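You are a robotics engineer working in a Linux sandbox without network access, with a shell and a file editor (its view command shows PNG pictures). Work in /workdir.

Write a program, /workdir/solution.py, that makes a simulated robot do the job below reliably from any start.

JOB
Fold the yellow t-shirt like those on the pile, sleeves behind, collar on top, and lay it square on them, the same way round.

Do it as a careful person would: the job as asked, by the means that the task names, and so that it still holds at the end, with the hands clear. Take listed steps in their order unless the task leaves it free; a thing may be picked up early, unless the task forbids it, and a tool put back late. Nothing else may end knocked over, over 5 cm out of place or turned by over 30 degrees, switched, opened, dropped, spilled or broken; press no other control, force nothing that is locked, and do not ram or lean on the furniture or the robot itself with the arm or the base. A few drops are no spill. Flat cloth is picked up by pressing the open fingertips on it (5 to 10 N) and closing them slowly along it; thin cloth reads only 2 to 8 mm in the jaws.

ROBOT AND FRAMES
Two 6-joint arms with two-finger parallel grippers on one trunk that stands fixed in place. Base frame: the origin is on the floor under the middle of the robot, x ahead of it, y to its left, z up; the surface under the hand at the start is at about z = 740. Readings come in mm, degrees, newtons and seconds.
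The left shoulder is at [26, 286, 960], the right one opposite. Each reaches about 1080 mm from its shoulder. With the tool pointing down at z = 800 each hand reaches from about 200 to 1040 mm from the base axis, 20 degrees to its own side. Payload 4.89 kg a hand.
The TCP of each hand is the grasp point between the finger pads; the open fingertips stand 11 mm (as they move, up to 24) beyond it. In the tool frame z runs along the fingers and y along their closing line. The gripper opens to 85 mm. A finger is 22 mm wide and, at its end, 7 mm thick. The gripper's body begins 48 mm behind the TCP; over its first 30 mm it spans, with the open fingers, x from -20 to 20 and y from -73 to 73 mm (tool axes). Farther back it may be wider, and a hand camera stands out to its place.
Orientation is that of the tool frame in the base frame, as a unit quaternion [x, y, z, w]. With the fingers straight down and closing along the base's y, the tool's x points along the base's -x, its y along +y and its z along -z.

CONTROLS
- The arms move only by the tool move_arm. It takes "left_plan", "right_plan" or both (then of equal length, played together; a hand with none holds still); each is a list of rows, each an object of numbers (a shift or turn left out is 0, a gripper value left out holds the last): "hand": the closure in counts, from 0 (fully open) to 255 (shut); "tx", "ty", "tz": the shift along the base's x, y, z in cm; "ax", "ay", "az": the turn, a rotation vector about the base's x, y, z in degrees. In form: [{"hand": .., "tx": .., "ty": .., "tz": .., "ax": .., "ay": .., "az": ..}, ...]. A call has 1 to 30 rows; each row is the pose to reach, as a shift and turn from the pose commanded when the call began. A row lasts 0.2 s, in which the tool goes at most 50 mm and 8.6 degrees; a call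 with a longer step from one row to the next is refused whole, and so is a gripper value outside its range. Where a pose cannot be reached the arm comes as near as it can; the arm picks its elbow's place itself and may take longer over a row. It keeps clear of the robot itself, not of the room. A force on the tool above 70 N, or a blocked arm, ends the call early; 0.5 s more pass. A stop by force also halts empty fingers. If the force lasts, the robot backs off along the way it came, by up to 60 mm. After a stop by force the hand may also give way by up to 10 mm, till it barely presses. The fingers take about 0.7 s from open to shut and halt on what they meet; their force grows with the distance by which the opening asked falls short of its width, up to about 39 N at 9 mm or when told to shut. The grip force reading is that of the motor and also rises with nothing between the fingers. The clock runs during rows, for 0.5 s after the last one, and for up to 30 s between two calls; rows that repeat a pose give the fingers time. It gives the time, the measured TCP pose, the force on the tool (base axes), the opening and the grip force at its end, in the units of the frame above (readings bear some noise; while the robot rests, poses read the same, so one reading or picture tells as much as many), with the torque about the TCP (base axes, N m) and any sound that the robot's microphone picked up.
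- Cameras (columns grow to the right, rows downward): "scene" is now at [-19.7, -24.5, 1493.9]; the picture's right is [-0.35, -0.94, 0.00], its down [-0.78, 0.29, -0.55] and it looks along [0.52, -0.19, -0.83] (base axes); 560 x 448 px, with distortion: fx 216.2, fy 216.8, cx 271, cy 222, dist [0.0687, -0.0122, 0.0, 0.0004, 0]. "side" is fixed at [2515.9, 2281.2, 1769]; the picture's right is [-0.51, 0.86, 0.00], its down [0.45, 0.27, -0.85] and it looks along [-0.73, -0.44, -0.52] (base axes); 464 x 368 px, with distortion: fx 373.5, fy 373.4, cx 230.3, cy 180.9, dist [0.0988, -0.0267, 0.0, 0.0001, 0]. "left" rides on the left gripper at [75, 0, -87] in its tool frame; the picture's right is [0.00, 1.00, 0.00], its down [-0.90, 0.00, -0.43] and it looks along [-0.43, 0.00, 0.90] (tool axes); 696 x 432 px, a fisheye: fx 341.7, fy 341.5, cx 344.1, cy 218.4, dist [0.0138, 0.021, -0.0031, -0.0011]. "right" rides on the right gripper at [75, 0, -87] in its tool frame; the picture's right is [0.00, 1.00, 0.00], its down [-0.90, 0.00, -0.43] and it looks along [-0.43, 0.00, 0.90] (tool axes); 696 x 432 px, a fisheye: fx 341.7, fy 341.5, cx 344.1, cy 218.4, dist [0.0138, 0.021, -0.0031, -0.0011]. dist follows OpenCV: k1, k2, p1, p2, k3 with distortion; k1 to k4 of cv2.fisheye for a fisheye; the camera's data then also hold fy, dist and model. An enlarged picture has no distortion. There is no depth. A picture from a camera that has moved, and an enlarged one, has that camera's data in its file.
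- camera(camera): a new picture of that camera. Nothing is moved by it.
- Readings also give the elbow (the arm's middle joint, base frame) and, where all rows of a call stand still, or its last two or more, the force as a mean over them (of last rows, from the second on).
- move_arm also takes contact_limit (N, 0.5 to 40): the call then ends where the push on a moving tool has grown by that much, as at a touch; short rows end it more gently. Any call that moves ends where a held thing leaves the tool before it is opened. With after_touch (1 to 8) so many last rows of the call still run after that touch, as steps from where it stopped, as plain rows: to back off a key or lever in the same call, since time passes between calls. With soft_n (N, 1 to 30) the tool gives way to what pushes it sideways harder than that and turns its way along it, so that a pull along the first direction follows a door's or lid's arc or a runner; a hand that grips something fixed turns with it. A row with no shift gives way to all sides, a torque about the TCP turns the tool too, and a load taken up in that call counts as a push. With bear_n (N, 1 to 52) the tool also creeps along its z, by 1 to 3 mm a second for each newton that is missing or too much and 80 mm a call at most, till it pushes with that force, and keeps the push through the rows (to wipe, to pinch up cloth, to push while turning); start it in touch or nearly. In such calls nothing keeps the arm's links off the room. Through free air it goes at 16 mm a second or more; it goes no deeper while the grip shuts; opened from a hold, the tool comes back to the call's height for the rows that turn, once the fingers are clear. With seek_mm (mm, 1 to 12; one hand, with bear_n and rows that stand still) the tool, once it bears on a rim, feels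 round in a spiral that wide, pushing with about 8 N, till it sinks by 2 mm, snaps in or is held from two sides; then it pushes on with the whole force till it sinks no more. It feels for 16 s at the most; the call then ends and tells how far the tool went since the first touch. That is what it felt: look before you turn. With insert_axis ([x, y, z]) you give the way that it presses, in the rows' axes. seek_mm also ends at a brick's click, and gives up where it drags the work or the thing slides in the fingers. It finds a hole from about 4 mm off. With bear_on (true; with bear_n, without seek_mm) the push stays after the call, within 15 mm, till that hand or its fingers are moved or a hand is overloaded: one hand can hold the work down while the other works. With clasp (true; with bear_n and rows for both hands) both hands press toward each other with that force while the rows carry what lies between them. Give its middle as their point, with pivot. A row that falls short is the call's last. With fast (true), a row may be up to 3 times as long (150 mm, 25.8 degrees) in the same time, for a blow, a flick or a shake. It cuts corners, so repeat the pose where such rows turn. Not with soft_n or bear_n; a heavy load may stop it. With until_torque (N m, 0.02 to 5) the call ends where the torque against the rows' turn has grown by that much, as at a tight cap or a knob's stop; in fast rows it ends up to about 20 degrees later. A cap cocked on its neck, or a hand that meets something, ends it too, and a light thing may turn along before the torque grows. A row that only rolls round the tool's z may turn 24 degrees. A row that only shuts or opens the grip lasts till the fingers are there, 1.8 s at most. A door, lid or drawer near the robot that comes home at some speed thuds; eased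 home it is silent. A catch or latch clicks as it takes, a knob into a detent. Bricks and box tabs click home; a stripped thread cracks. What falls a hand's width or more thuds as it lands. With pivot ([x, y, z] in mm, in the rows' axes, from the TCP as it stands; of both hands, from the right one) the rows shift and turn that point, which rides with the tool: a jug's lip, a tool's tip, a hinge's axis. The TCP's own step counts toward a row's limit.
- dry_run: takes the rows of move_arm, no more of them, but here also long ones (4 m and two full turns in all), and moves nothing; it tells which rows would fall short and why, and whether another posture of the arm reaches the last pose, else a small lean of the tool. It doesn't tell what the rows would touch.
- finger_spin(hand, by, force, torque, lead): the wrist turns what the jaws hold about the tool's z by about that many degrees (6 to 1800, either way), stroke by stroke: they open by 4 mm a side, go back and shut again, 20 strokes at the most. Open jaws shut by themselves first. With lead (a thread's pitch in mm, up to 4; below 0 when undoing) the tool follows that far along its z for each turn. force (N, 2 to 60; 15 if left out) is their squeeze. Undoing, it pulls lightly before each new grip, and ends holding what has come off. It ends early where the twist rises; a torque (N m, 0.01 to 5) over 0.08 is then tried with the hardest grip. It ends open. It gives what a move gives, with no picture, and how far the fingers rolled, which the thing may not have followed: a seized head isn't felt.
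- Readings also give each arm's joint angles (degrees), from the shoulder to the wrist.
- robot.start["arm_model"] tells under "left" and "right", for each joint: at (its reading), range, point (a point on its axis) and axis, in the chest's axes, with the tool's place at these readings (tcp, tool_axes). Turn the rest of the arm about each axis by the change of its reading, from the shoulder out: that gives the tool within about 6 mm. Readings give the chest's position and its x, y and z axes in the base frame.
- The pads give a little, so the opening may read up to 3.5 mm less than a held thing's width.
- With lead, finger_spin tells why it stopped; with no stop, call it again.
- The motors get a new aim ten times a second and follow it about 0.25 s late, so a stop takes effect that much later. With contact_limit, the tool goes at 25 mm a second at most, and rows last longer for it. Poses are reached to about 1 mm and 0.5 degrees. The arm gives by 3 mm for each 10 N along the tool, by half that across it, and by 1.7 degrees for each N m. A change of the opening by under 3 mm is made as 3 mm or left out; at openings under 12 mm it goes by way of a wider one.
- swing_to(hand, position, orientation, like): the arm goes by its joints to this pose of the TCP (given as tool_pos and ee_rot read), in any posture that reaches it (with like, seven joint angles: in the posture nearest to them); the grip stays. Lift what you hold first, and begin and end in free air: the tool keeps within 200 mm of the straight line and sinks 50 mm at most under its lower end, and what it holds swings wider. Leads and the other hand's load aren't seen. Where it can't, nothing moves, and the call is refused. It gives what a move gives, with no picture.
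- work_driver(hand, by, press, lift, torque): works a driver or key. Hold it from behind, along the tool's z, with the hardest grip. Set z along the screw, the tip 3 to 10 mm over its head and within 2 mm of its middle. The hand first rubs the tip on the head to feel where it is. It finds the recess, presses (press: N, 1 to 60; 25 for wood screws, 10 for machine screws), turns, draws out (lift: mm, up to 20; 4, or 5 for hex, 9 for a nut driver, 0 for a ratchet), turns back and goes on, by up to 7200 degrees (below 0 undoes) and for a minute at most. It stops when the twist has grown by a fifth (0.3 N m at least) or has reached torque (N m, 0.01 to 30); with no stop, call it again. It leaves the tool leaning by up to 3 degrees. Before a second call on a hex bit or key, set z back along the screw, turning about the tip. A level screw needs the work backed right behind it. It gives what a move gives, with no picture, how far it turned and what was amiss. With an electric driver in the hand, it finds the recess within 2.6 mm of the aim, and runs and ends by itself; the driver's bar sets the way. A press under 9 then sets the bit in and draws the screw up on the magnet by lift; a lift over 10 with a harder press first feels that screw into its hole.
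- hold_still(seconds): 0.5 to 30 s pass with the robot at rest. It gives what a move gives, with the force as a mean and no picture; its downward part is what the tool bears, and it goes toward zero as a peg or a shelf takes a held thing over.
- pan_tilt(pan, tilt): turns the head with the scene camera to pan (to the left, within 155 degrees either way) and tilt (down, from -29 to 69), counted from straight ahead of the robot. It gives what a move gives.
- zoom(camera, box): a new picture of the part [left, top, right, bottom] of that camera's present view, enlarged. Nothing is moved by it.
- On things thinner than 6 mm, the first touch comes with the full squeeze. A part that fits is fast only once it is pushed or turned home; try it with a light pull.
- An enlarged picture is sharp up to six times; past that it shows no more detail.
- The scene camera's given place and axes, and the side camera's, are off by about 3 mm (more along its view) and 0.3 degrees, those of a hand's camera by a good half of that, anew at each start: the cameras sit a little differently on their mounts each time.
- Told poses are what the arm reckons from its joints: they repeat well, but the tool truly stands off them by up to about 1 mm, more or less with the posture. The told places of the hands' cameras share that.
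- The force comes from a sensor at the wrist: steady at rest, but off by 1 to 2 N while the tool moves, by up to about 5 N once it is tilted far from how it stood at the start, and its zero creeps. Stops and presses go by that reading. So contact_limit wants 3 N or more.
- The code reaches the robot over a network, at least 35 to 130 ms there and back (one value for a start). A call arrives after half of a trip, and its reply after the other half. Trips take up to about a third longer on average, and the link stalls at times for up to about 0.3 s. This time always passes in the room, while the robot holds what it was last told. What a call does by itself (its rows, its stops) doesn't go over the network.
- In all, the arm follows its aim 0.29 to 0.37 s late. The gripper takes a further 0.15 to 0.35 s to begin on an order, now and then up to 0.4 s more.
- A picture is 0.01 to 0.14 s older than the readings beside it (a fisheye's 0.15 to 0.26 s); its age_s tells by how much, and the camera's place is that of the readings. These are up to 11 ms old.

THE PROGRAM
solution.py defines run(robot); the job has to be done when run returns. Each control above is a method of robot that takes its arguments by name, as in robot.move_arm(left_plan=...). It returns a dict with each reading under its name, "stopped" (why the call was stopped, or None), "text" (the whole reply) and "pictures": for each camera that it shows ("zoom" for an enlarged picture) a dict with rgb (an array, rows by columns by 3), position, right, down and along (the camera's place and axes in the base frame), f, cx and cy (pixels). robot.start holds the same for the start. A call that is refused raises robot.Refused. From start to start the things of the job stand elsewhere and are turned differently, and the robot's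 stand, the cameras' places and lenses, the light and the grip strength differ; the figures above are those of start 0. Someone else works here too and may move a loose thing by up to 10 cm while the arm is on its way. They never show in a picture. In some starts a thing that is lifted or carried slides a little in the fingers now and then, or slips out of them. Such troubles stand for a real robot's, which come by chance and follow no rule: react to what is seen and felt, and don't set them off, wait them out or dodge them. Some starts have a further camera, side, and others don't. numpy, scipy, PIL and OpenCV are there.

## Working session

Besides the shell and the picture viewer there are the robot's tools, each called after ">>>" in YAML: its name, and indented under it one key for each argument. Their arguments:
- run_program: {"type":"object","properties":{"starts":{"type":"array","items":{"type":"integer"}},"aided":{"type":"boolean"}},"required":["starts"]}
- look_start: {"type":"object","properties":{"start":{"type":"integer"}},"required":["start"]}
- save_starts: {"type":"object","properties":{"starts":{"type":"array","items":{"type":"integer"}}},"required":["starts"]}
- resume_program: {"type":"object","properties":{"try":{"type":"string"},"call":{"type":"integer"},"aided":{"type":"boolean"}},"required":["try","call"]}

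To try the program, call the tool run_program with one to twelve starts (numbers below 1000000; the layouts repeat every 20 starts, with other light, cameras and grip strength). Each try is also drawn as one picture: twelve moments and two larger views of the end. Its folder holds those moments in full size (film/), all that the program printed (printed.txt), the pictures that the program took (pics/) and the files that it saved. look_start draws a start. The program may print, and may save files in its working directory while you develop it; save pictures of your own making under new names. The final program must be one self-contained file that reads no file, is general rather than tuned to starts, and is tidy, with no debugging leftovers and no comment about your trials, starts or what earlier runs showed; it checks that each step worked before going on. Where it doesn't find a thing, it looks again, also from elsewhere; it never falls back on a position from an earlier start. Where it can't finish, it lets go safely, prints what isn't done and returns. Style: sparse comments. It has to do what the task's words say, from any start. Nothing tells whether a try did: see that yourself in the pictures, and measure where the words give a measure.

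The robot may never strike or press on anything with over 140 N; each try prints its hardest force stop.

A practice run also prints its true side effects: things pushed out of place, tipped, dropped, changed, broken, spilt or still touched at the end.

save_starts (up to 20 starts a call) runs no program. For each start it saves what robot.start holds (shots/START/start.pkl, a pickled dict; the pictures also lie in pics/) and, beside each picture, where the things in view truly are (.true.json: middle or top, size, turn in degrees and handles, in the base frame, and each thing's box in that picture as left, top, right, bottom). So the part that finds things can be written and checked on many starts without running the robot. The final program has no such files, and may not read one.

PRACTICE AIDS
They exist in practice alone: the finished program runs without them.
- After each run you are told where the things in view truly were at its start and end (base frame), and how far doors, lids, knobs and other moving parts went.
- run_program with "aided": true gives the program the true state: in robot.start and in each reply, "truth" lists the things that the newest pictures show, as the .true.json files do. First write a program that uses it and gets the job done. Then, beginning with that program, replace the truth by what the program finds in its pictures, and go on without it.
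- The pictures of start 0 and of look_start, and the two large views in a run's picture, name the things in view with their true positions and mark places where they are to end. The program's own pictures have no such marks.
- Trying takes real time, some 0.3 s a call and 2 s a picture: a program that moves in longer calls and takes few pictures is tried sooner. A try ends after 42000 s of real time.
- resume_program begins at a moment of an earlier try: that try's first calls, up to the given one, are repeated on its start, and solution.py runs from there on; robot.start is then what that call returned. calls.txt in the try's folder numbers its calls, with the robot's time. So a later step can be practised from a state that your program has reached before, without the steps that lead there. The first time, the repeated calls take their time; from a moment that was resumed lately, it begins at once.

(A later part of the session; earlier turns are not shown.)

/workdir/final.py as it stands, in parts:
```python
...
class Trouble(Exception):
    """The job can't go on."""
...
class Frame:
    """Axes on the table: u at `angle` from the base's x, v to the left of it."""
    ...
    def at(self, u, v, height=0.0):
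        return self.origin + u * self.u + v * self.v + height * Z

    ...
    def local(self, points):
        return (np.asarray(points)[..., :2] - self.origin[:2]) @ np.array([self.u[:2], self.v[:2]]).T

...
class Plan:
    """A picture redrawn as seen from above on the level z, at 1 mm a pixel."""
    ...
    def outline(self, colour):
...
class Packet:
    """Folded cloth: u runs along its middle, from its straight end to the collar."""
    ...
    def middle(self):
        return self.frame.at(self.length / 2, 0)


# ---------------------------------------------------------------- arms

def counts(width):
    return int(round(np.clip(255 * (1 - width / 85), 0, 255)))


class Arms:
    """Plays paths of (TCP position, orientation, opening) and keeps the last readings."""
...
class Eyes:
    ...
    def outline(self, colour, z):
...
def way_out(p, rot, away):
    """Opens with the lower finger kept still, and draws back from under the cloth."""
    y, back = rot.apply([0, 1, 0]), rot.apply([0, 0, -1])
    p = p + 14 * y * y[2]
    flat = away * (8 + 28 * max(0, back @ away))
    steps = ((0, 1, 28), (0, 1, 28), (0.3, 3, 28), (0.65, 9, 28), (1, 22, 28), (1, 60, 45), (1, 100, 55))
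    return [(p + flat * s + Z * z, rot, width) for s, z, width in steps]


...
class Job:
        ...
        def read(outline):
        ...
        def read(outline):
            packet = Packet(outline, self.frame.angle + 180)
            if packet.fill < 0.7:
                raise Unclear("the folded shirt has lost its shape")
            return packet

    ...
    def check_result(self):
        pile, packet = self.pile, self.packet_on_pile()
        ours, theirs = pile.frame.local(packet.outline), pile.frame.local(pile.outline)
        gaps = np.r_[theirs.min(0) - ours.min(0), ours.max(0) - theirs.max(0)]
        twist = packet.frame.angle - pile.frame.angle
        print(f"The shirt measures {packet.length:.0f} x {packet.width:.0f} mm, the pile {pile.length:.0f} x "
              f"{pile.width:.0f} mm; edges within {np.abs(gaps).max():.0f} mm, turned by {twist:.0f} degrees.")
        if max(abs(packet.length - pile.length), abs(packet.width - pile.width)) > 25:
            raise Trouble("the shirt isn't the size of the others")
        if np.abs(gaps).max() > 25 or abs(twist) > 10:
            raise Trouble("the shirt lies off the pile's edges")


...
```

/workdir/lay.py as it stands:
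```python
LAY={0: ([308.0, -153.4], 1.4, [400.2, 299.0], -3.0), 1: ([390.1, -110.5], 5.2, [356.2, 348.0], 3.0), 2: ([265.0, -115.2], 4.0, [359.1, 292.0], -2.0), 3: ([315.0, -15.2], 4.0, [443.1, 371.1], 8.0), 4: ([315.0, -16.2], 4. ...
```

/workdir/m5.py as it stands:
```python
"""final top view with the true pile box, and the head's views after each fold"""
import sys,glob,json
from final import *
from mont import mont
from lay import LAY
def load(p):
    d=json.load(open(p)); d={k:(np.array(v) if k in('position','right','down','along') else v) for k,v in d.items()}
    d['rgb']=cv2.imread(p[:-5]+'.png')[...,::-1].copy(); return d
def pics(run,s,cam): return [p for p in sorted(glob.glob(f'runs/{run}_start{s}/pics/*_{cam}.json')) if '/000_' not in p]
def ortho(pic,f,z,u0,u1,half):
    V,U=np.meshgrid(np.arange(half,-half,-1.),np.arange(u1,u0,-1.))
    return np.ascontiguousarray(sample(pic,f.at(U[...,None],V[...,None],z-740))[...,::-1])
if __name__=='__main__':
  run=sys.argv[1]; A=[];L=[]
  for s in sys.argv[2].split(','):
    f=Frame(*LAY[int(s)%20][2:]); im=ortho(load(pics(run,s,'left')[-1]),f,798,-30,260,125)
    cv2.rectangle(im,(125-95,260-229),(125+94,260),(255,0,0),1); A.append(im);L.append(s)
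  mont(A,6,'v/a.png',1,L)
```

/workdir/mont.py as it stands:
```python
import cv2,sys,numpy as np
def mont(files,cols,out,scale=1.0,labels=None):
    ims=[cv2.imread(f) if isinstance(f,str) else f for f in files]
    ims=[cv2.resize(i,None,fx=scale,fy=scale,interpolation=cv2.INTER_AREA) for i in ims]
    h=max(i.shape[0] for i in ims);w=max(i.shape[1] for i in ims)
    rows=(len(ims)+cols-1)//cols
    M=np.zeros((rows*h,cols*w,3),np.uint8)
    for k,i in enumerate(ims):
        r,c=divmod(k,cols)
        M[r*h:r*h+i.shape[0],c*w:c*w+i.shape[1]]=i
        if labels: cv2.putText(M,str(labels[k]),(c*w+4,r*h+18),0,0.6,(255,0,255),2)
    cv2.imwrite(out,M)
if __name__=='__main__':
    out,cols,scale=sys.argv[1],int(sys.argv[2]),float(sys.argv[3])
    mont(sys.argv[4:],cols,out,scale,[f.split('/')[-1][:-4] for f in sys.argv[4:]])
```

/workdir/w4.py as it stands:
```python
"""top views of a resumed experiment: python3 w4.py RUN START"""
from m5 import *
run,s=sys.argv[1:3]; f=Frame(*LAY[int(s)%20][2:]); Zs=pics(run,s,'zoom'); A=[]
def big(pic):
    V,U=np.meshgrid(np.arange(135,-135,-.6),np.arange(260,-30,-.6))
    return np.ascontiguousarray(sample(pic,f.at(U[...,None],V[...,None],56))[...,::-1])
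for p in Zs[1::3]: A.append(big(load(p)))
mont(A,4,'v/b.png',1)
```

```bash
cd /workdir && cp final.py solution.py && python3 w4.py 069 509 && python3 - <<'EOF'
from m5 import *
top=cv2.imread('v/b.png')
row=np.hstack([cv2.resize(load(p)['rgb'][...,::-1],(450,414)) for p in pics('069',509,'zoom')[2::3]])
cv2.imwrite('v/b.png',np.vstack([top,row]))
EOF
```

```text
(no output)
```

View /workdir/v/b.png

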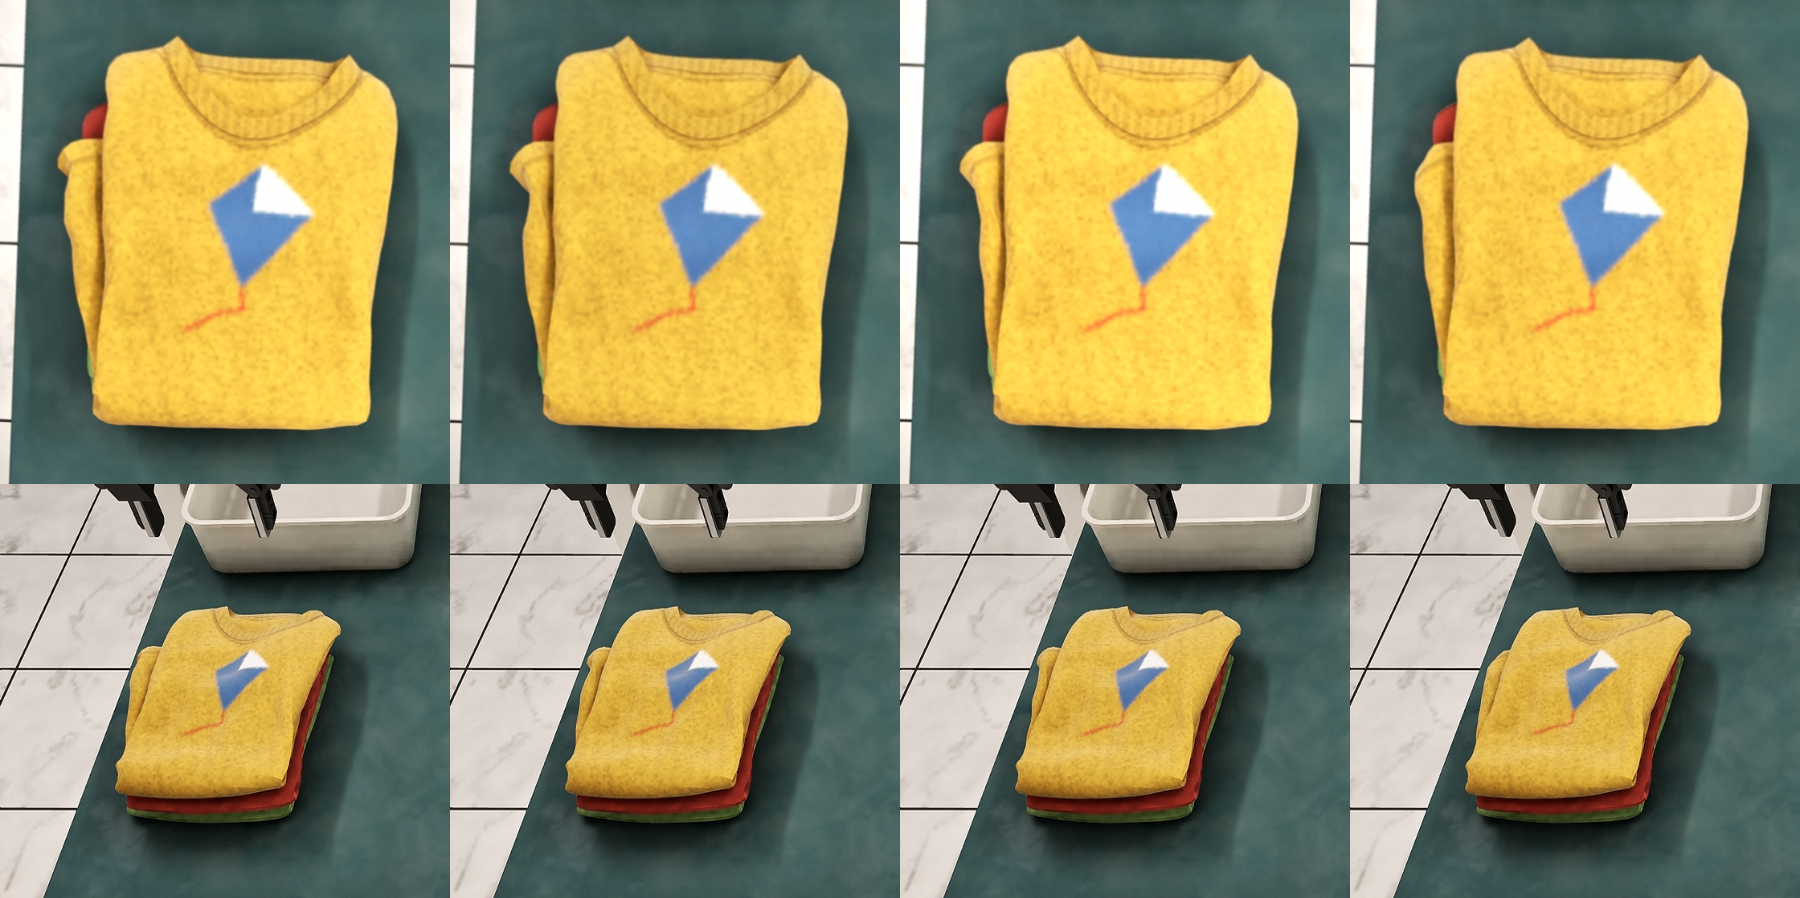

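```bash
cd /workdir && cp final.py final_063.py && python3 - <<'EOF'
s=open('final.py').read()
old='''    """Opens with the lower finger kept still, and draws back from under the cloth."""
'''
new='''    """Opens with the lower finger kept still, waits for the fingers and draws back from under the cloth."""
'''
assert s.count(old)==1; s=s.replace(old,new)
old="    steps = ((0, 1, 28), (0, 1, 28), (0.3, 3, 28), (0.65, 9, 28), (1, 22, 28), (1, 60, 45), (1, 100, 55))\n"
new="    steps = [(0, 1, 28)] * 5 + [(0.3, 3, 28), (0.65, 9, 28), (1, 22, 28), (1, 60, 45), (1, 100, 55)]\n"
assert s.count(old)==1; s=s.replace(old,new)
old='''        return self.frame.at(self.length / 2, 0)

'''
new='''        return self.frame.at(self.length / 2, 0)

    def ledge(self):
        """How far a lower layer shows beside the top one, as a step in the outline's sides."""
        u, v = self.frame.local(self.outline).T
        places = np.arange(0.4 * self.length, self.length - 42, 2)
        sides = np.array([[np.max(side * v[np.abs(u - x) < 2]) for x in places] for side in (1, -1)])
        return np.max(sides[:, :-6] - sides[:, 6:])

'''
assert s.count(old)==1; s=s.replace(old,new)
old='''            raise Trouble("the shirt lies off the pile's edges")
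'''
new=old+'''        if packet.ledge() > 15:
            raise Trouble(f"a layer sticks out by {packet.ledge():.0f} mm")
'''
assert s.count(old)==1; s=s.replace(old,new)
open('final.py','w').write(s)
EOF
diff final_063.py final.py; cp final.py solution.py; python3 - <<'EOF'
from m5 import *
out=[]
for run in ('043','044','055','059','063'):
    for d in sorted(glob.glob(f'runs/{run}_start*')):
        s=d.split('start')[1]; f=Frame(*LAY[int(s)%20][2:]); m=f.at(114,0)
        pk=Packet(Plan(load(pics(run,s,'left')[-1]),797,m-230,m+230).outline('yellow'),f.angle)
        out.append(f'{s}:{pk.ledge():.0f}')
print(*out)
EOF
python3 replay.py 063 509,519 final.py; awk 'length>120' final.py | wc -l
```

```text
261a262,268
>     def ledge(self):
>         """How far a lower layer shows beside the top one, as a step in the outline's sides."""
>         u, v = self.frame.local(self.outline).T
>         places = np.arange(0.4 * self.length, self.length - 42, 2)
>         sides = np.array([[np.max(side * v[np.abs(u - x) < 2]) for x in places] for side in (1, -1)])
>         return np.max(sides[:, :-6] - sides[:, 6:])
> 
540c547
<     """Opens with the lower finger kept still, and draws back from under the cloth."""
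---
>     """Opens with the lower finger kept still, waits for the fingers and draws back from under the cloth."""
544c551
<     steps = ((0, 1, 28), (0, 1, 28), (0.3, 3, 28), (0.65, 9, 28), (1, 22, 28), (1, 60, 45), (1, 100, 55))
---
>     steps = [(0, 1, 28)] * 5 + [(0.3, 3, 28), (0.65, 9, 28), (1, 22, 28), (1, 60, 45), (1, 100, 55)]
903a911,912
>         if packet.ledge() > 15:
>             raise Trouble(f"a layer sticks out by {packet.ledge():.0f} mm")
220:3 223:1 224:1 225:2 226:1 227:1 231:13 232:2 233:1 234:2 236:0 239:13 221:5 222:1 228:10 229:5 230:1 235:3 237:0 238:2 303:2 306:-0 307:8 311:10 401:6 402:2 403:1 406:0 408:2 409:3 410:1 411:4 413:11 415:11 417:3 418:0 400:2 404:1 405:7 407:3 412:3 414:12 416:12 419:3 435:10 455:5 475:10 495:4 501:2 502:5 504:5 506:7 508:7 509:27 511:2 513:2 515:1 516:12 518:2 519:1
509 {off: [-1,1,2,2,-7,-3,-10,-7],pile: (-2,-1,1.2,40),side: [79,80],pk: (243,175,0.89),skew: (0.4),mid: [-4,-2,-16],w: [166,186,173],v: (-104,99),u: (1,235)} 
519 {off: [0,6,1,2,0,3,-7,-3],pile: (0,-1,1.3,40),side: [81,80],pk: (229,171,0.94),skew: (0.0),mid: [-3,1,6],w: [166,172,180],v: (-86,97),u: (2,228)} 
0
```

>>> run_program:
  starts: [600,603,605,606,607,609,610,612,614,615,616,617]

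```text
start 600: the program ran to its end; ended at 184 s after 154 calls; force stops 0; side effects: none; picture: runs/070_start600/film.png
truly, at the start (base frame, mm): yellow t-shirt middle [528.0, -148.0, 742.0], its own corners (two of the hem, then the upper outer ends) [[755.0, 24.0, 742.0], [763.0, -309.0, 742.0], [420.0, -403.0, 743.0], [407.0, 101.0, 743.0]], the middle of its top edge [325.0, -153.0, 742.0], 100% lying open; folded t-shirt middle [514.0, 293.0, 771.0], turned -93.0 degrees; folded t-shirt middle [524.0, 294.0, 750.0], turned -95.0 degrees; jam jar middle [543.0, -509.0, 773.0], turned -90.0 degrees; jam jar middle [464.0, -552.0, 773.0], turned -90.0 degrees; jar clip middle [388.0, -514.0, 760.0], turned -84.0 degrees; jam jar middle [543.0, -595.0, 773.0], turned -90.0 degrees; washing basket middle [790.0, 265.0, 777.0], turned -88.0 degrees; jam jar middle [464.0, -638.0, 773.0], turned -90.0 degrees; jar clip middle [388.0, -610.0, 760.0], turned -94.0 degrees; jar clip middle [309.0, -562.0, 760.0], turned -97.0 degrees; jam jar middle [543.0, -681.0, 773.0], turned -90.0 degrees
truly, at the end (base frame, mm): yellow t-shirt middle [513.0, 293.0, 793.0], its own corners (two of the hem, then the upper outer ends) [[602.0, 317.0, 787.0], [598.0, 249.0, 784.0], [552.0, 352.0, 791.0], [575.0, 242.0, 801.0]], the middle of its top edge [629.0, 275.0, 779.0], 27% lying open; folded t-shirt middle [514.0, 293.0, 771.0], turned -93.0 degrees; folded t-shirt middle [524.0, 294.0, 750.0], turned -95.0 degrees; jam jar middle [543.0, -509.0, 773.0], turned -90.0 degrees; washing basket middle [790.0, 265.0, 777.0], turned -88.0 degrees; jam jar middle [464.0, -552.0, 773.0], turned -90.0 degrees; jam jar middle [543.0, -595.0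, 773.0], turned -90.0 degrees; jar clip middle [388.0, -514.0, 760.0], turned -84.0 degrees; jam jar middle [464.0, -638.0, 773.0], turned -90.0 degrees; jam jar middle [543.0, -681.0, 773.0], turned -90.0 degrees; jar clip middle [388.0, -610.0, 760.0], turned -94.0 degrees; jar clip middle [309.0, -562.0, 760.0], turned -97.0 degrees
The shirt measures 223 x 177 mm, the pile 218 x 177 mm; edges within 10 mm, turned by -0 degrees.

start 603: the program ran to its end; ended at 164 s after 144 calls; force stops 0; side effects: none; picture: runs/070_start603/film.png
truly, at the start (base frame, mm): yellow t-shirt middle [534.0, 0.0, 742.0], its own corners (two of the hem, then the upper outer ends) [[753.0, 182.0, 742.0], [777.0, -150.0, 742.0], [437.0, -260.0, 743.0], [402.0, 243.0, 743.0]], the middle of its top edge [332.0, -15.0, 742.0], 100% lying open; jam jar middle [593.0, -409.0, 773.0], turned -90.0 degrees; jam jar middle [514.0, -452.0, 773.0], turned -90.0 degrees; jar clip middle [438.0, -414.0, 760.0], turned -84.0 degrees; jam jar middle [593.0, -495.0, 773.0], turned -90.0 degrees; folded t-shirt middle [556.0, 387.0, 771.0], turned -82.0 degrees; jam jar middle [514.0, -538.0, 773.0], turned -90.0 degrees; jar clip middle [438.0, -510.0, 760.0], turned -94.0 degrees; folded t-shirt middle [567.0, 397.0, 750.0], turned -85.0 degrees; jar clip middle [359.0, -462.0, 760.0], turned -97.0 degrees; jam jar middle [593.0, -581.0, 773.0], turned -90.0 degrees; jar clip middle [438.0, -606.0, 760.0], turned -81.0 degrees; jar clip middle [359.0, -558.0, 760.0], turned -87.0 degrees
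truly, at the end (base frame, mm): yellow t-shirt middle [553.0, 392.0, 793.0], its own corners (two of the hem, then the upper outer ends) [[643.0, 440.0, 786.0], [648.0, 366.0, 786.0], [597.0, 455.0, 797.0], [600.0, 338.0, 791.0]], the middle of its top edge [664.0, 423.0, 782.0], 27% lying open; jam jar middle [593.0, -409.0, 773.0], turned -90.0 degrees; folded t-shirt middle [556.0, 387.0, 771.0], turned -82.0 degrees; folded t-shirt middle [567.0, 397.0, 750.0], turned -85.0 degrees; jam jar middle [514.0, -452.0, 773.0], turned -90.0 degrees; jam jar middle [593.0, -495.0, 773.0], turned -90.0 degrees; jar clip middle [438.0, -414.0, 760.0], turned -84.0 degrees; jam jar middle [514.0, -538.0, 773.0], turned -90.0 degrees; jam jar middle [593.0, -581.0, 773.0], turned -90.0 degrees; jar clip middle [438.0, -510.0, 760.0], turned -94.0 degrees; washing basket middle [840.0, 365.0, 777.0], turned -88.0 degrees; jar clip middle [359.0, -462.0, 760.0], turned -97.0 degrees; jar clip middle [438.0, -606.0, 760.0], turned -81.0 degrees; jar clip middle [359.0, -558.0, 760.0], turned -87.0 degrees
The shirt measures 231 x 180 mm, the pile 218 x 177 mm; edges within 16 mm, turned by 1 degrees.

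start 605: the program ran to its end; ended at 185 s after 151 calls; force stops 0; side effects: none; picture: runs/070_start605/film.png
truly, at the start (base frame, mm): yellow t-shirt middle [540.0, 2.0, 742.0], its own corners (two of the hem, then the upper outer ends) [[758.0, 185.0, 742.0], [783.0, -147.0, 742.0], [444.0, -259.0, 743.0], [407.0, 245.0, 743.0]], the middle of its top edge [338.0, -14.0, 742.0], 100% lying open; folded t-shirt middle [546.0, 440.0, 771.0], turned -88.0 degrees; jam jar middle [593.0, -359.0, 773.0], turned -90.0 degrees; folded t-shirt middle [556.0, 444.0, 750.0], turned -91.0 degrees; jar clip middle [438.0, -364.0, 760.0], turned -84.0 degrees; jam jar middle [514.0, -402.0, 773.0], turned -90.0 degrees; washing basket middle [840.0, 415.0, 777.0], turned -88.0 degrees; jam jar middle [593.0, -445.0, 773.0], turned -90.0 degrees; jar clip middle [359.0, -412.0, 760.0], turned -97.0 degrees; jar clip middle [438.0, -460.0, 760.0], turned -94.0 degrees; jam jar middle [514.0, -488.0, 773.0], turned -90.0 degrees; jam jar middle [593.0, -531.0, 773.0], turned -90.0 degrees; jar clip middle [359.0, -508.0, 760.0], turned -87.0 degrees; jar clip middle [438.0, -556.0, 760.0], turned -81.0 degrees
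truly, at the end (base frame, mm): yellow t-shirt middle [529.0, 438.0, 794.0], its own corners (two of the hem, then the upper outer ends) [[615.0, 477.0, 790.0], [596.0, 394.0, 790.0], [585.0, 493.0, 799.0], [588.0, 380.0, 796.0]], the middle of its top edge [653.0, 437.0, 783.0], 27% lying open; jam jar middle [593.0, -359.0, 773.0], turned -90.0 degrees; jam jar middle [514.0, -402.0, 773.0], turned -90.0 degrees; jam jar middle [593.0, -445.0, 773.0], turned -90.0 degrees; folded t-shirt middle [546.0, 440.0, 771.0], turned -88.0 degrees; folded t-shirt middle [556.0, 444.0, 750.0], turned -91.0 degrees; jam jar middle [514.0, -488.0, 773.0], turned -90.0 degrees; jar clip middle [438.0, -364.0, 760.0], turned -84.0 degrees; jam jar middle [593.0, -531.0, 773.0], turned -90.0 degrees; jar clip middle [438.0, -460.0, 760.0], turned -94.0 degrees; jar clip middle [359.0, -412.0, 760.0], turned -97.0 degrees; washing basket middle [840.0, 415.0, 777.0], turned -88.0 degrees; jar clip middle [438.0, -556.0, 760.0], turned -81.0 degrees; jar clip middle [359.0, -508.0, 760.0], turned -87.0 degrees
The shirt measures 237 x 168 mm, the pile 218 x 177 mm; edges within 14 mm, turned by -2 degrees.

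start 606: the program ran to its end; ended at 161 s after 145 calls; force stops 0; side effects: none; picture: runs/070_start606/film.png
truly, at the start (base frame, mm): yellow t-shirt middle [487.0, 15.0, 742.0], its own corners (two of the hem, then the upper outer ends) [[707.0, 196.0, 742.0], [729.0, -137.0, 742.0], [389.0, -245.0, 743.0], [356.0, 259.0, 743.0]], the middle of its top edge [285.0, 2.0, 742.0], 100% lying open; folded t-shirt middle [484.0, 438.0, 771.0], turned -94.0 degrees; washing basket middle [790.0, 415.0, 777.0], turned -88.0 degrees; jam jar middle [543.0, -359.0, 773.0], turned -90.0 degrees; folded t-shirt middle [494.0, 437.0, 750.0], turned -97.0 degrees; jam jar middle [464.0, -402.0, 773.0], turned -90.0 degrees; jam jar middle [543.0, -445.0, 773.0], turned -90.0 degrees; jar clip middle [388.0, -364.0, 760.0], turned -84.0 degrees; jam jar middle [464.0, -488.0, 773.0], turned -90.0 degrees; jam jar middle [543.0, -531.0, 773.0], turned -90.0 degrees; jar clip middle [388.0, -460.0, 760.0], turned -94.0 degrees; jar clip middle [309.0, -412.0, 760.0], turned -97.0 degrees
truly, at the end (base frame, mm): yellow t-shirt middle [476.0, 442.0, 793.0], its own corners (two of the hem, then the upper outer ends) [[570.0, 479.0, 797.0], [569.0, 398.0, 786.0], [538.0, 488.0, 800.0], [521.0, 379.0, 793.0]], the middle of its top edge [591.0, 451.0, 783.0], 27% lying open; jam jar middle [543.0, -359.0, 773.0], turned -90.0 degrees; jam jar middle [543.0, -445.0, 773.0], turned -90.0 degrees; jam jar middle [464.0, -402.0, 773.0], turned -90.0 degrees; folded t-shirt middle [484.0, 438.0, 771.0], turned -94.0 degrees; folded t-shirt middle [494.0, 437.0, 750.0], turned -97.0 degrees; jam jar middle [464.0, -488.0, 773.0], turned -90.0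 degrees; jam jar middle [543.0, -531.0, 773.0], turned -90.0 degrees; washing basket middle [790.0, 415.0, 777.0], turned -88.0 degrees; jar clip middle [388.0, -364.0, 760.0], turned -84.0 degrees; jar clip middle [388.0, -460.0, 760.0], turned -94.0 degrees; jar clip middle [309.0, -412.0, 760.0], turned -97.0 degrees; jar clip middle [388.0, -556.0, 760.0], turned -81.0 degrees; jar clip middle [309.0, -508.0, 760.0], turned -87.0 degrees
The shirt measures 228 x 179 mm, the pile 219 x 178 mm; edges within 15 mm, turned by 2 degrees.

start 607: the program ran to its end; ended at 174 s after 147 calls; force stops 0; side effects: none; picture: runs/070_start607/film.png
truly, at the start (base frame, mm): yellow t-shirt middle [584.0, 0.0, 742.0], its own corners (two of the hem, then the upper outer ends) [[803.0, 182.0, 742.0], [827.0, -150.0, 742.0], [487.0, -260.0, 743.0], [452.0, 243.0, 743.0]], the middle of its top edge [382.0, -15.0, 742.0], 100% lying open; folded t-shirt middle [522.0, 381.0, 771.0], turned -88.0 degrees; folded t-shirt middle [532.0, 386.0, 750.0], turned -91.0 degrees; jam jar middle [643.0, -409.0, 773.0], turned -90.0 degrees; jam jar middle [564.0, -452.0, 773.0], turned -90.0 degrees; jam jar middle [643.0, -495.0, 773.0], turned -90.0 degrees; jar clip middle [488.0, -414.0, 760.0], turned -84.0 degrees; jam jar middle [564.0, -538.0, 773.0], turned -90.0 degrees; jam jar middle [643.0, -581.0, 773.0], turned -90.0 degrees; washing basket middle [890.0, 365.0, 777.0], turned -88.0 degrees; jar clip middle [488.0, -510.0, 760.0], turned -94.0 degrees; jar clip middle [409.0, -462.0, 760.0], turned -97.0 degrees
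truly, at the end (base frame, mm): yellow t-shirt middle [504.0, 387.0, 794.0], its own corners (two of the hem, then the upper outer ends) [[605.0, 441.0, 787.0], [602.0, 350.0, 786.0], [537.0, 453.0, 797.0], [538.0, 324.0, 794.0]], the middle of its top edge [617.0, 404.0, 785.0], 25% lying open; jam jar middle [643.0, -409.0, 773.0], turned -90.0 degrees; folded t-shirt middle [522.0, 381.0, 771.0], turned -88.0 degrees; jam jar middle [564.0, -452.0, 773.0], turned -90.0 degrees; folded t-shirt middle [532.0, 386.0, 750.0], turned -91.0 degrees; jar clip middle [488.0, -414.0, 760.0], turned -84.0 degrees; jam jar middle [643.0, -495.0, 773.0], turned -90.0 degrees; jam jar middle [564.0, -538.0, 773.0], turned -90.0 degrees; jar clip middle [488.0, -510.0, 760.0], turned -94.0 degrees; jar clip middle [409.0, -462.0, 760.0], turned -97.0 degrees; jam jar middle [643.0, -581.0, 773.0], turned -90.0 degrees; washing basket middle [890.0, 365.0, 777.0], turned -88.0 degrees; jar clip middle [409.0, -558.0, 760.0], turned -87.0 degrees; jar clip middle [488.0, -606.0, 760.0], turned -81.0 degrees
The shirt measures 223 x 168 mm, the pile 219 x 177 mm; edges within 9 mm, turned by 2 degrees.

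start 609: the program ran to its end; ended at 157 s after 141 calls; force stops 0; side effects: none; picture: runs/070_start609/film.png
truly, at the start (base frame, mm): yellow t-shirt middle [634.0, 0.0, 742.0], its own corners (two of the hem, then the upper outer ends) [[853.0, 182.0, 742.0], [877.0, -150.0, 742.0], [537.0, -260.0, 743.0], [502.0, 243.0, 743.0]], the middle of its top edge [432.0, -15.0, 742.0], 100% lying open; folded t-shirt middle [623.0, 394.0, 771.0], turned -88.0 degrees; folded t-shirt middle [634.0, 399.0, 750.0], turned -90.0 degrees; jam jar middle [693.0, -409.0, 773.0], turned -90.0 degrees; jam jar middle [614.0, -452.0, 773.0], turned -90.0 degrees; jar clip middle [538.0, -414.0, 760.0], turned -84.0 degrees; jam jar middle [693.0, -495.0, 773.0], turned -90.0 degrees; jam jar middle [614.0, -538.0, 773.0], turned -90.0 degrees; jar clip middle [538.0, -510.0, 760.0], turned -94.0 degrees; jar clip middle [459.0, -462.0, 760.0], turned -97.0 degrees; jam jar middle [693.0, -581.0, 773.0], turned -90.0 degrees; washing basket middle [940.0, 365.0, 777.0], turned -88.0 degrees
truly, at the end (base frame, mm): yellow t-shirt middle [624.0, 402.0, 794.0], its own corners (two of the hem, then the upper outer ends) [[713.0, 456.0, 789.0], [718.0, 355.0, 786.0], [672.0, 452.0, 806.0], [675.0, 350.0, 798.0]], the middle of its top edge [740.0, 410.0, 780.0], 27% lying open; folded t-shirt middle [623.0, 394.0, 771.0], turned -88.0 degrees; jam jar middle [693.0, -409.0, 773.0], turned -90.0 degrees; jam jar middle [614.0, -452.0, 773.0], turned -90.0 degrees; jar clip middle [538.0, -414.0, 760.0], turned -84.0 degrees; folded t-shirt middle [634.0, 399.0, 750.0], turned -90.0 degrees; jam jar middle [693.0, -495.0, 773.0], turned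 -90.0 degrees; jar clip middle [538.0, -510.0, 760.0], turned -94.0 degrees; jar clip middle [459.0, -462.0, 760.0], turned -97.0 degrees; jam jar middle [614.0, -538.0, 773.0], turned -90.0 degrees; jam jar middle [693.0, -581.0, 773.0], turned -90.0 degrees; jar clip middle [459.0, -558.0, 760.0], turned -87.0 degrees; jar clip middle [538.0, -606.0, 760.0], turned -81.0 degrees; washing basket middle [940.0, 365.0, 777.0], turned -88.0 degrees
The shirt measures 222 x 184 mm, the pile 220 x 178 mm; edges within 16 mm, turned by 1 degrees.

start 610: the program ran to its end; ended at 174 s after 153 calls; force stops 0; side effects: none; picture: runs/070_start610/film.png
truly, at the start (base frame, mm): yellow t-shirt middle [584.0, -100.0, 742.0], its own corners (two of the hem, then the upper outer ends) [[803.0, 82.0, 742.0], [827.0, -250.0, 742.0], [487.0, -360.0, 743.0], [452.0, 143.0, 743.0]], the middle of its top edge [382.0, -115.0, 742.0], 100% lying open; jam jar middle [643.0, -509.0, 773.0], turned -90.0 degrees; jam jar middle [564.0, -552.0, 773.0], turned -90.0 degrees; jam jar middle [643.0, -595.0, 773.0], turned -90.0 degrees; jar clip middle [488.0, -514.0, 760.0], turned -84.0 degrees; folded t-shirt middle [480.0, 262.0, 771.0], turned -75.0 degrees; folded t-shirt middle [490.0, 274.0, 750.0], turned -78.0 degrees; jam jar middle [564.0, -638.0, 773.0], turned -90.0 degrees; jar clip middle [488.0, -610.0, 760.0], turned -94.0 degrees; jam jar middle [643.0, -681.0, 773.0], turned -90.0 degrees; jar clip middle [409.0, -562.0, 760.0], turned -97.0 degrees; jar clip middle [488.0, -706.0, 760.0], turned -81.0 degrees; jar clip middle [409.0, -658.0, 760.0], turned -87.0 degrees
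truly, at the end (base frame, mm): yellow t-shirt middle [465.0, 262.0, 794.0], its own corners (two of the hem, then the upper outer ends) [[534.0, 324.0, 786.0], [559.0, 244.0, 786.0], [495.0, 328.0, 791.0], [534.0, 220.0, 805.0]], the middle of its top edge [579.0, 292.0, 783.0], 27% lying open; folded t-shirt middle [480.0, 262.0, 771.0], turned -75.0 degrees; folded t-shirt middle [490.0, 274.0, 750.0], turned -78.0 degrees; jam jar middle [643.0, -509.0, 773.0], turned -90.0 degrees; jam jar middle [564.0, -552.0, 773.0], turned -90.0 degrees; jar clip middle [488.0, -514.0, 760.0], turned -84.0 degrees; jam jar middle [643.0, -595.0, 773.0], turned -90.0 degrees; washing basket middle [890.0, 265.0, 777.0], turned -88.0 degrees; jar clip middle [409.0, -562.0, 760.0], turned -97.0 degrees; jar clip middle [488.0, -610.0, 760.0], turned -94.0 degrees; jam jar middle [564.0, -638.0, 773.0], turned -90.0 degrees; jam jar middle [643.0, -681.0, 773.0], turned -90.0 degrees
The shirt measures 230 x 174 mm, the pile 219 x 177 mm; edges within 7 mm, turned by -1 degrees.

start 612: the program ran to its end; ended at 176 s after 150 calls; force stops 0; side effects: none; picture: runs/070_start612/film.png
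truly, at the start (base frame, mm): yellow t-shirt middle [544.0, -67.0, 742.0], its own corners (two of the hem, then the upper outer ends) [[755.0, 125.0, 742.0], [793.0, -205.0, 742.0], [459.0, -331.0, 743.0], [401.0, 171.0, 743.0]], the middle of its top edge [342.0, -90.0, 742.0], 100% lying open; jam jar middle [593.0, -409.0, 773.0], turned -90.0 degrees; jam jar middle [514.0, -452.0, 773.0], turned -90.0 degrees; jam jar middle [593.0, -495.0, 773.0], turned -90.0 degrees; jar clip middle [438.0, -414.0, 760.0], turned -84.0 degrees; jam jar middle [514.0, -538.0, 773.0], turned -90.0 degrees; folded t-shirt middle [422.0, 374.0, 771.0], turned -98.0 degrees; jar clip middle [438.0, -510.0, 760.0], turned -94.0 degrees; jam jar middle [593.0, -581.0, 773.0], turned -90.0 degrees; folded t-shirt middle [432.0, 370.0, 750.0], turned -100.0 degrees; jar clip middle [359.0, -462.0, 760.0], turned -97.0 degrees; jar clip middle [438.0, -606.0, 760.0], turned -81.0 degrees; jar clip middle [359.0, -558.0, 760.0], turned -87.0 degrees; washing basket middle [840.0, 365.0, 777.0], turned -88.0 degrees
truly, at the end (base frame, mm): yellow t-shirt middle [420.0, 376.0, 794.0], its own corners (two of the hem, then the upper outer ends) [[512.0, 393.0, 786.0], [505.0, 310.0, 786.0], [467.0, 424.0, 791.0], [484.0, 326.0, 797.0]], the middle of its top edge [535.0, 348.0, 782.0], 28% lying open; jam jar middle [593.0, -409.0, 773.0], turned -90.0 degrees; jam jar middle [514.0, -452.0, 773.0], turned -90.0 degrees; jam jar middle [593.0, -495.0, 773.0], turned -90.0 degrees; folded t-shirt middle [422.0, 374.0, 771.0], turned -98.0 degrees; jar clip middle [438.0, -414.0, 760.0], turned -84.0 degrees; folded t-shirt middle [432.0, 370.0, 750.0], turned -100.0 degrees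; jam jar middle [514.0, -538.0, 773.0], turned -90.0 degrees; jam jar middle [593.0, -581.0, 773.0], turned -90.0 degrees; jar clip middle [438.0, -510.0, 760.0], turned -94.0 degrees; washing basket middle [840.0, 365.0, 777.0], turned -88.0 degrees; jar clip middle [359.0, -462.0, 760.0], turned -97.0 degrees; jar clip middle [438.0, -606.0, 760.0], turned -81.0 degrees; jar clip middle [359.0, -558.0, 760.0], turned -87.0 degrees
The shirt measures 225 x 179 mm, the pile 218 x 178 mm; edges within 7 mm, turned by -1 degrees.

start 614: the program ran to its end; ended at 178 s after 145 calls; force stops 0; side effects: none; picture: runs/070_start614/film.png
truly, at the start (base frame, mm): yellow t-shirt middle [568.0, 45.0, 742.0], its own corners (two of the hem, then the upper outer ends) [[768.0, 248.0, 742.0], [824.0, -80.0, 742.0], [497.0, -223.0, 743.0], [412.0, 274.0, 743.0]], the middle of its top edge [368.0, 11.0, 742.0], 100% lying open; folded t-shirt middle [529.0, 469.0, 771.0], turned -86.0 degrees; folded t-shirt middle [541.0, 476.0, 750.0], turned -88.0 degrees; jam jar middle [643.0, -309.0, 773.0], turned -90.0 degrees; jar clip middle [488.0, -314.0, 760.0], turned -84.0 degrees; jam jar middle [564.0, -352.0, 773.0], turned -90.0 degrees; jar clip middle [409.0, -362.0, 760.0], turned -97.0 degrees; jam jar middle [643.0, -395.0, 773.0], turned -90.0 degrees; jar clip middle [488.0, -410.0, 760.0], turned -94.0 degrees; jam jar middle [564.0, -438.0, 773.0], turned -90.0 degrees; jar clip middle [409.0, -458.0, 760.0], turned -87.0 degrees; jam jar middle [643.0, -481.0, 773.0], turned -90.0 degrees
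truly, at the end (base frame, mm): yellow t-shirt middle [529.0, 472.0, 794.0], its own corners (two of the hem, then the upper outer ends) [[608.0, 523.0, 783.0], [612.0, 424.0, 794.0], [565.0, 523.0, 798.0], [576.0, 432.0, 794.0]], the middle of its top edge [639.0, 479.0, 783.0], 26% lying open; jam jar middle [564.0, -352.0, 773.0], turned -90.0 degrees; jam jar middle [643.0, -309.0, 773.0], turned -90.0 degrees; jam jar middle [643.0, -395.0, 773.0], turned -90.0 degrees; jam jar middle [564.0, -438.0, 773.0], turned -90.0 degrees; jar clip middle [488.0, -314.0, 760.0], turned -84.0 degrees; jar clip middle [488.0, -410.0, 760.0], turned -94.0 degrees; jam jar middle [643.0, -481.0, 773.0], turned -90.0 degrees; folded t-shirt middle [529.0, 469.0, 771.0], turned -86.0 degrees; folded t-shirt middle [541.0, 476.0, 750.0], turned -88.0 degrees; jar clip middle [409.0, -362.0, 760.0], turned -97.0 degrees; jar clip middle [488.0, -506.0, 760.0], turned -81.0 degrees; jar clip middle [409.0, -458.0, 760.0], turned -87.0 degrees; washing basket middle [890.0, 465.0, 777.0], turned -88.0 degrees; cooker rack middle [520.0, -680.0, 761.0], turned -90.0 degrees; leaflet middle [819.0, -680.0, 873.0], turned -90.0 degrees
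The shirt measures 220 x 178 mm, the pile 218 x 177 mm; edges within 8 mm, turned by -2 degrees.

start 615: the program ran to its end; ended at 168 s after 145 calls; force stops 0; side effects: none; picture: runs/070_start615/film.png
truly, at the start (base frame, mm): yellow t-shirt middle [534.0, -50.0, 742.0], its own corners (two of the hem, then the upper outer ends) [[753.0, 132.0, 742.0], [777.0, -200.0, 742.0], [437.0, -310.0, 743.0], [402.0, 193.0, 743.0]], the middle of its top edge [332.0, -64.0, 742.0], 100% lying open; folded t-shirt middle [554.0, 338.0, 771.0], turned -85.0 degrees; washing basket middle [840.0, 315.0, 777.0], turned -88.0 degrees; folded t-shirt middle [566.0, 346.0, 750.0], turned -87.0 degrees; jam jar middle [593.0, -459.0, 773.0], turned -90.0 degrees; jam jar middle [593.0, -545.0, 773.0], turned -90.0 degrees; jam jar middle [514.0, -502.0, 773.0], turned -90.0 degrees; jar clip middle [438.0, -464.0, 760.0], turned -84.0 degrees; jam jar middle [593.0, -631.0, 773.0], turned -90.0 degrees; jam jar middle [514.0, -588.0, 773.0], turned -90.0 degrees; jar clip middle [438.0, -560.0, 760.0], turned -94.0 degrees
truly, at the end (base frame, mm): yellow t-shirt middle [545.0, 339.0, 794.0], its own corners (two of the hem, then the upper outer ends) [[630.0, 396.0, 787.0], [637.0, 308.0, 785.0], [580.0, 405.0, 799.0], [590.0, 282.0, 799.0]], the middle of its top edge [663.0, 343.0, 783.0], 27% lying open; folded t-shirt middle [554.0, 338.0, 771.0], turned -85.0 degrees; folded t-shirt middle [566.0, 346.0, 750.0], turned -87.0 degrees; jam jar middle [593.0, -459.0, 773.0], turned -90.0 degrees; jam jar middle [514.0, -502.0, 773.0], turned -90.0 degrees; jam jar middle [593.0, -545.0, 773.0], turned -90.0 degrees; jar clip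 middle [438.0, -464.0, 760.0], turned -84.0 degrees; washing basket middle [840.0, 315.0, 777.0], turned -88.0 degrees; jam jar middle [514.0, -588.0, 773.0], turned -90.0 degrees; jar clip middle [438.0, -560.0, 760.0], turned -94.0 degrees; jam jar middle [593.0, -631.0, 773.0], turned -90.0 degrees; jar clip middle [359.0, -512.0, 760.0], turned -97.0 degrees; jar clip middle [438.0, -656.0, 760.0], turned -81.0 degrees; jar clip middle [359.0, -608.0, 760.0], turned -87.0 degrees
The shirt measures 232 x 174 mm, the pile 218 x 177 mm; edges within 10 mm, turned by -1 degrees.

start 616: the program ran to its end; ended at 185 s after 149 calls; force stops 0; side effects: none; picture: runs/070_start616/film.png
truly, at the start (base frame, mm): yellow t-shirt middle [645.0, -53.0, 742.0], its own corners (two of the hem, then the upper outer ends) [[876.0, 114.0, 742.0], [877.0, -219.0, 742.0], [531.0, -306.0, 743.0], [530.0, 199.0, 743.0]], the middle of its top edge [442.0, -53.0, 742.0], 100% lying open; folded t-shirt middle [659.0, 362.0, 771.0], turned -94.0 degrees; folded t-shirt middle [669.0, 361.0, 750.0], turned -97.0 degrees; jam jar middle [693.0, -409.0, 773.0], turned -90.0 degrees; jar clip middle [538.0, -414.0, 760.0], turned -84.0 degrees; jam jar middle [614.0, -452.0, 773.0], turned -90.0 degrees; jam jar middle [693.0, -495.0, 773.0], turned -90.0 degrees; jar clip middle [459.0, -462.0, 760.0], turned -97.0 degrees; jar clip middle [538.0, -510.0, 760.0], turned -94.0 degrees; jam jar middle [614.0, -538.0, 773.0], turned -90.0 degrees
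truly, at the end (base frame, mm): yellow t-shirt middle [650.0, 360.0, 794.0], its own corners (two of the hem, then the upper outer ends) [[735.0, 407.0, 792.0], [722.0, 318.0, 790.0], [717.0, 409.0, 802.0], [692.0, 302.0, 797.0]], the middle of its top edge [774.0, 340.0, 783.0], 29% lying open; folded t-shirt middle [659.0, 362.0, 771.0], turned -94.0 degrees; jam jar middle [693.0, -409.0, 773.0], turned -90.0 degrees; jam jar middle [614.0, -452.0, 773.0], turned -90.0 degrees; jar clip middle [538.0, -414.0, 760.0], turned -84.0 degrees; folded t-shirt middle [669.0, 361.0, 750.0], turned -97.0 degrees; jam jar middle [693.0, -495.0, 773.0], turned -90.0 degrees; jar clip middle [538.0, -510.0, 760.0], turned -94.0 degrees; jar clip middle [459.0, -462.0, 760.0], turned -97.0 degrees; jam jar middle [614.0, -538.0, 773.0], turned -90.0 degrees; jam jar middle [693.0, -581.0, 773.0], turned -90.0 degrees; jar clip middle [459.0, -558.0, 760.0], turned -87.0 degrees; jar clip middle [538.0, -606.0, 760.0], turned -81.0 degrees; washing basket middle [940.0, 365.0, 777.0], turned -88.0 degrees
The shirt measures 241 x 180 mm, the pile 219 x 178 mm; edges within 17 mm, turned by -1 degrees.

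start 617: the program ran to its end; ended at 178 s after 147 calls; force stops 0; side effects: none; picture: runs/070_start617/film.png
truly, at the start (base frame, mm): yellow t-shirt middle [559.0, 63.0, 742.0], its own corners (two of the hem, then the upper outer ends) [[778.0, 245.0, 742.0], [802.0, -87.0, 742.0], [462.0, -197.0, 742.0], [427.0, 306.0, 742.0]], the middle of its top edge [357.0, 48.0, 742.0], 100% lying open; jam jar middle [593.0, -309.0, 773.0], turned -90.0 degrees; folded t-shirt middle [516.0, 494.0, 771.0], turned -87.0 degrees; jam jar middle [514.0, -352.0, 773.0], turned -90.0 degrees; jar clip middle [438.0, -314.0, 760.0], turned -84.0 degrees; folded t-shirt middle [527.0, 499.0, 750.0], turned -90.0 degrees; jam jar middle [593.0, -395.0, 773.0], turned -90.0 degrees; jar clip middle [359.0, -362.0, 760.0], turned -97.0 degrees; jar clip middle [438.0, -410.0, 760.0], turned -94.0 degrees; jam jar middle [514.0, -438.0, 773.0], turned -90.0 degrees; washing basket middle [840.0, 465.0, 777.0], turned -88.0 degrees; jam jar middle [593.0, -481.0, 773.0], turned -90.0 degrees; jar clip middle [359.0, -458.0, 760.0], turned -87.0 degrees; jar clip middle [438.0, -506.0, 760.0], turned -81.0 degrees
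truly, at the end (base frame, mm): yellow t-shirt middle [501.0, 489.0, 794.0], its own corners (two of the hem, then the upper outer ends) [[592.0, 548.0, 784.0], [595.0, 449.0, 792.0], [537.0, 544.0, 802.0], [549.0, 435.0, 793.0]], the middle of its top edge [615.0, 484.0, 783.0], 26% lying open; jam jar middle [593.0, -309.0, 773.0], turned -90.0 degrees; jam jar middle [593.0, -395.0, 773.0], turned -90.0 degrees; jam jar middle [514.0, -352.0, 773.0], turned -90.0 degrees; jam jar middle [514.0, -438.0, 773.0], turned -90.0 degrees; jam jar middle [593.0, -481.0, 773.0], turned -90.0 degrees; jar clip middle [438.0, -314.0, 760.0], turned -84.0 degrees; folded t-shirt middle [516.0, 494.0, 771.0], turned -87.0 degrees; jar clip middle [438.0, -410.0, 760.0], turned -94.0 degrees; folded t-shirt middle [527.0, 499.0, 750.0], turned -90.0 degrees; jar clip middle [438.0, -506.0, 760.0], turned -81.0 degrees; jar clip middle [359.0, -362.0, 760.0], turned -97.0 degrees; jar clip middle [359.0, -458.0, 760.0], turned -87.0 degrees; washing basket middle [840.0, 465.0, 777.0], turned -88.0 degrees; leaflet middle [769.0, -680.0, 873.0], turned -90.0 degrees
The shirt measures 226 x 172 mm, the pile 217 x 177 mm; edges within 11 mm, turned by -4 degrees.
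```

```bash
cd /workdir && R=$(ls runs | tail -1 | cut -d_ -f1); echo $R; S=600,603,605,606,607,609,610,612,614,615,616,617; python3 m5.py $R $S; python3 m13.py $R; python3 m12.py $R:$S | sed 's/strip.*| final/final/'
```

```text
070
070 600 table excess L/R [3 2] fold mid -4 slant 2.9 | end step L/R 3 3
070 603 table excess L/R [4 2] fold mid 2 slant -0.5 | end step L/R 1 4
070 605 table excess L/R [6 8] fold mid 10 slant -7.1 | end step L/R 3 8
070 606 table excess L/R [14  2] fold mid 10 slant -2.1 | end step L/R 5 4
070 607 table excess L/R [ 4 14] fold mid 5 slant -2.4 | end step L/R 3 12
070 609 table excess L/R [6 6] fold mid 3 slant -2.9 | end step L/R 2 3
070 610 table excess L/R [ 1 -1] fold mid 2 slant 0.0 | end step L/R 2 3
070 612 table excess L/R [ 3 -1] fold mid -2 slant 0.7 | end step L/R 2 2
070 614 table excess L/R [8 3] fold mid 5 slant -2.8 | end step L/R 2 3
070 615 table excess L/R [7 3] fold mid 10 slant -3.3 | end step L/R 5 3
070 616 table excess L/R [13  1] fold mid 5 slant -1.2 | end step L/R 11 5
070 617 table excess L/R [5 9] fold mid 1 slant -0.2 | end step L/R 4 4
[[ 1.    0.18  0.1   0.81]
 [ 0.18  1.   -0.87 -0.05]
 [ 0.1  -0.87  1.    0.3 ]
 [ 0.81 -0.05  0.3   1.  ]] [5.9 4.3 2.4 3.5]
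600 final box 188 median 171 out 9 8 collar off -10
603 final box 190 median 176 out 10 4 collar off 11
605 final box 183 median 168 out 3 12 collar off -1
606 final box 195 median 176 out 14 5 collar off 11
607 final box 183 median 169 out 7 7 collar off 12
609 final box 196 median 181 out 11 4 collar off 2
610 final box 187 median 176 out 6 5 collar off -1
612 final box 197 median 176 out 9 12 collar off -11
614 final box 192 median 176 out 7 9 collar off 0
615 final box 185 median 172 out 7 6 collar off -6
616 final box 191 median 178 out 5 8 collar off -10
617 final box 184 median 173 out 3 8 collar off -7
```

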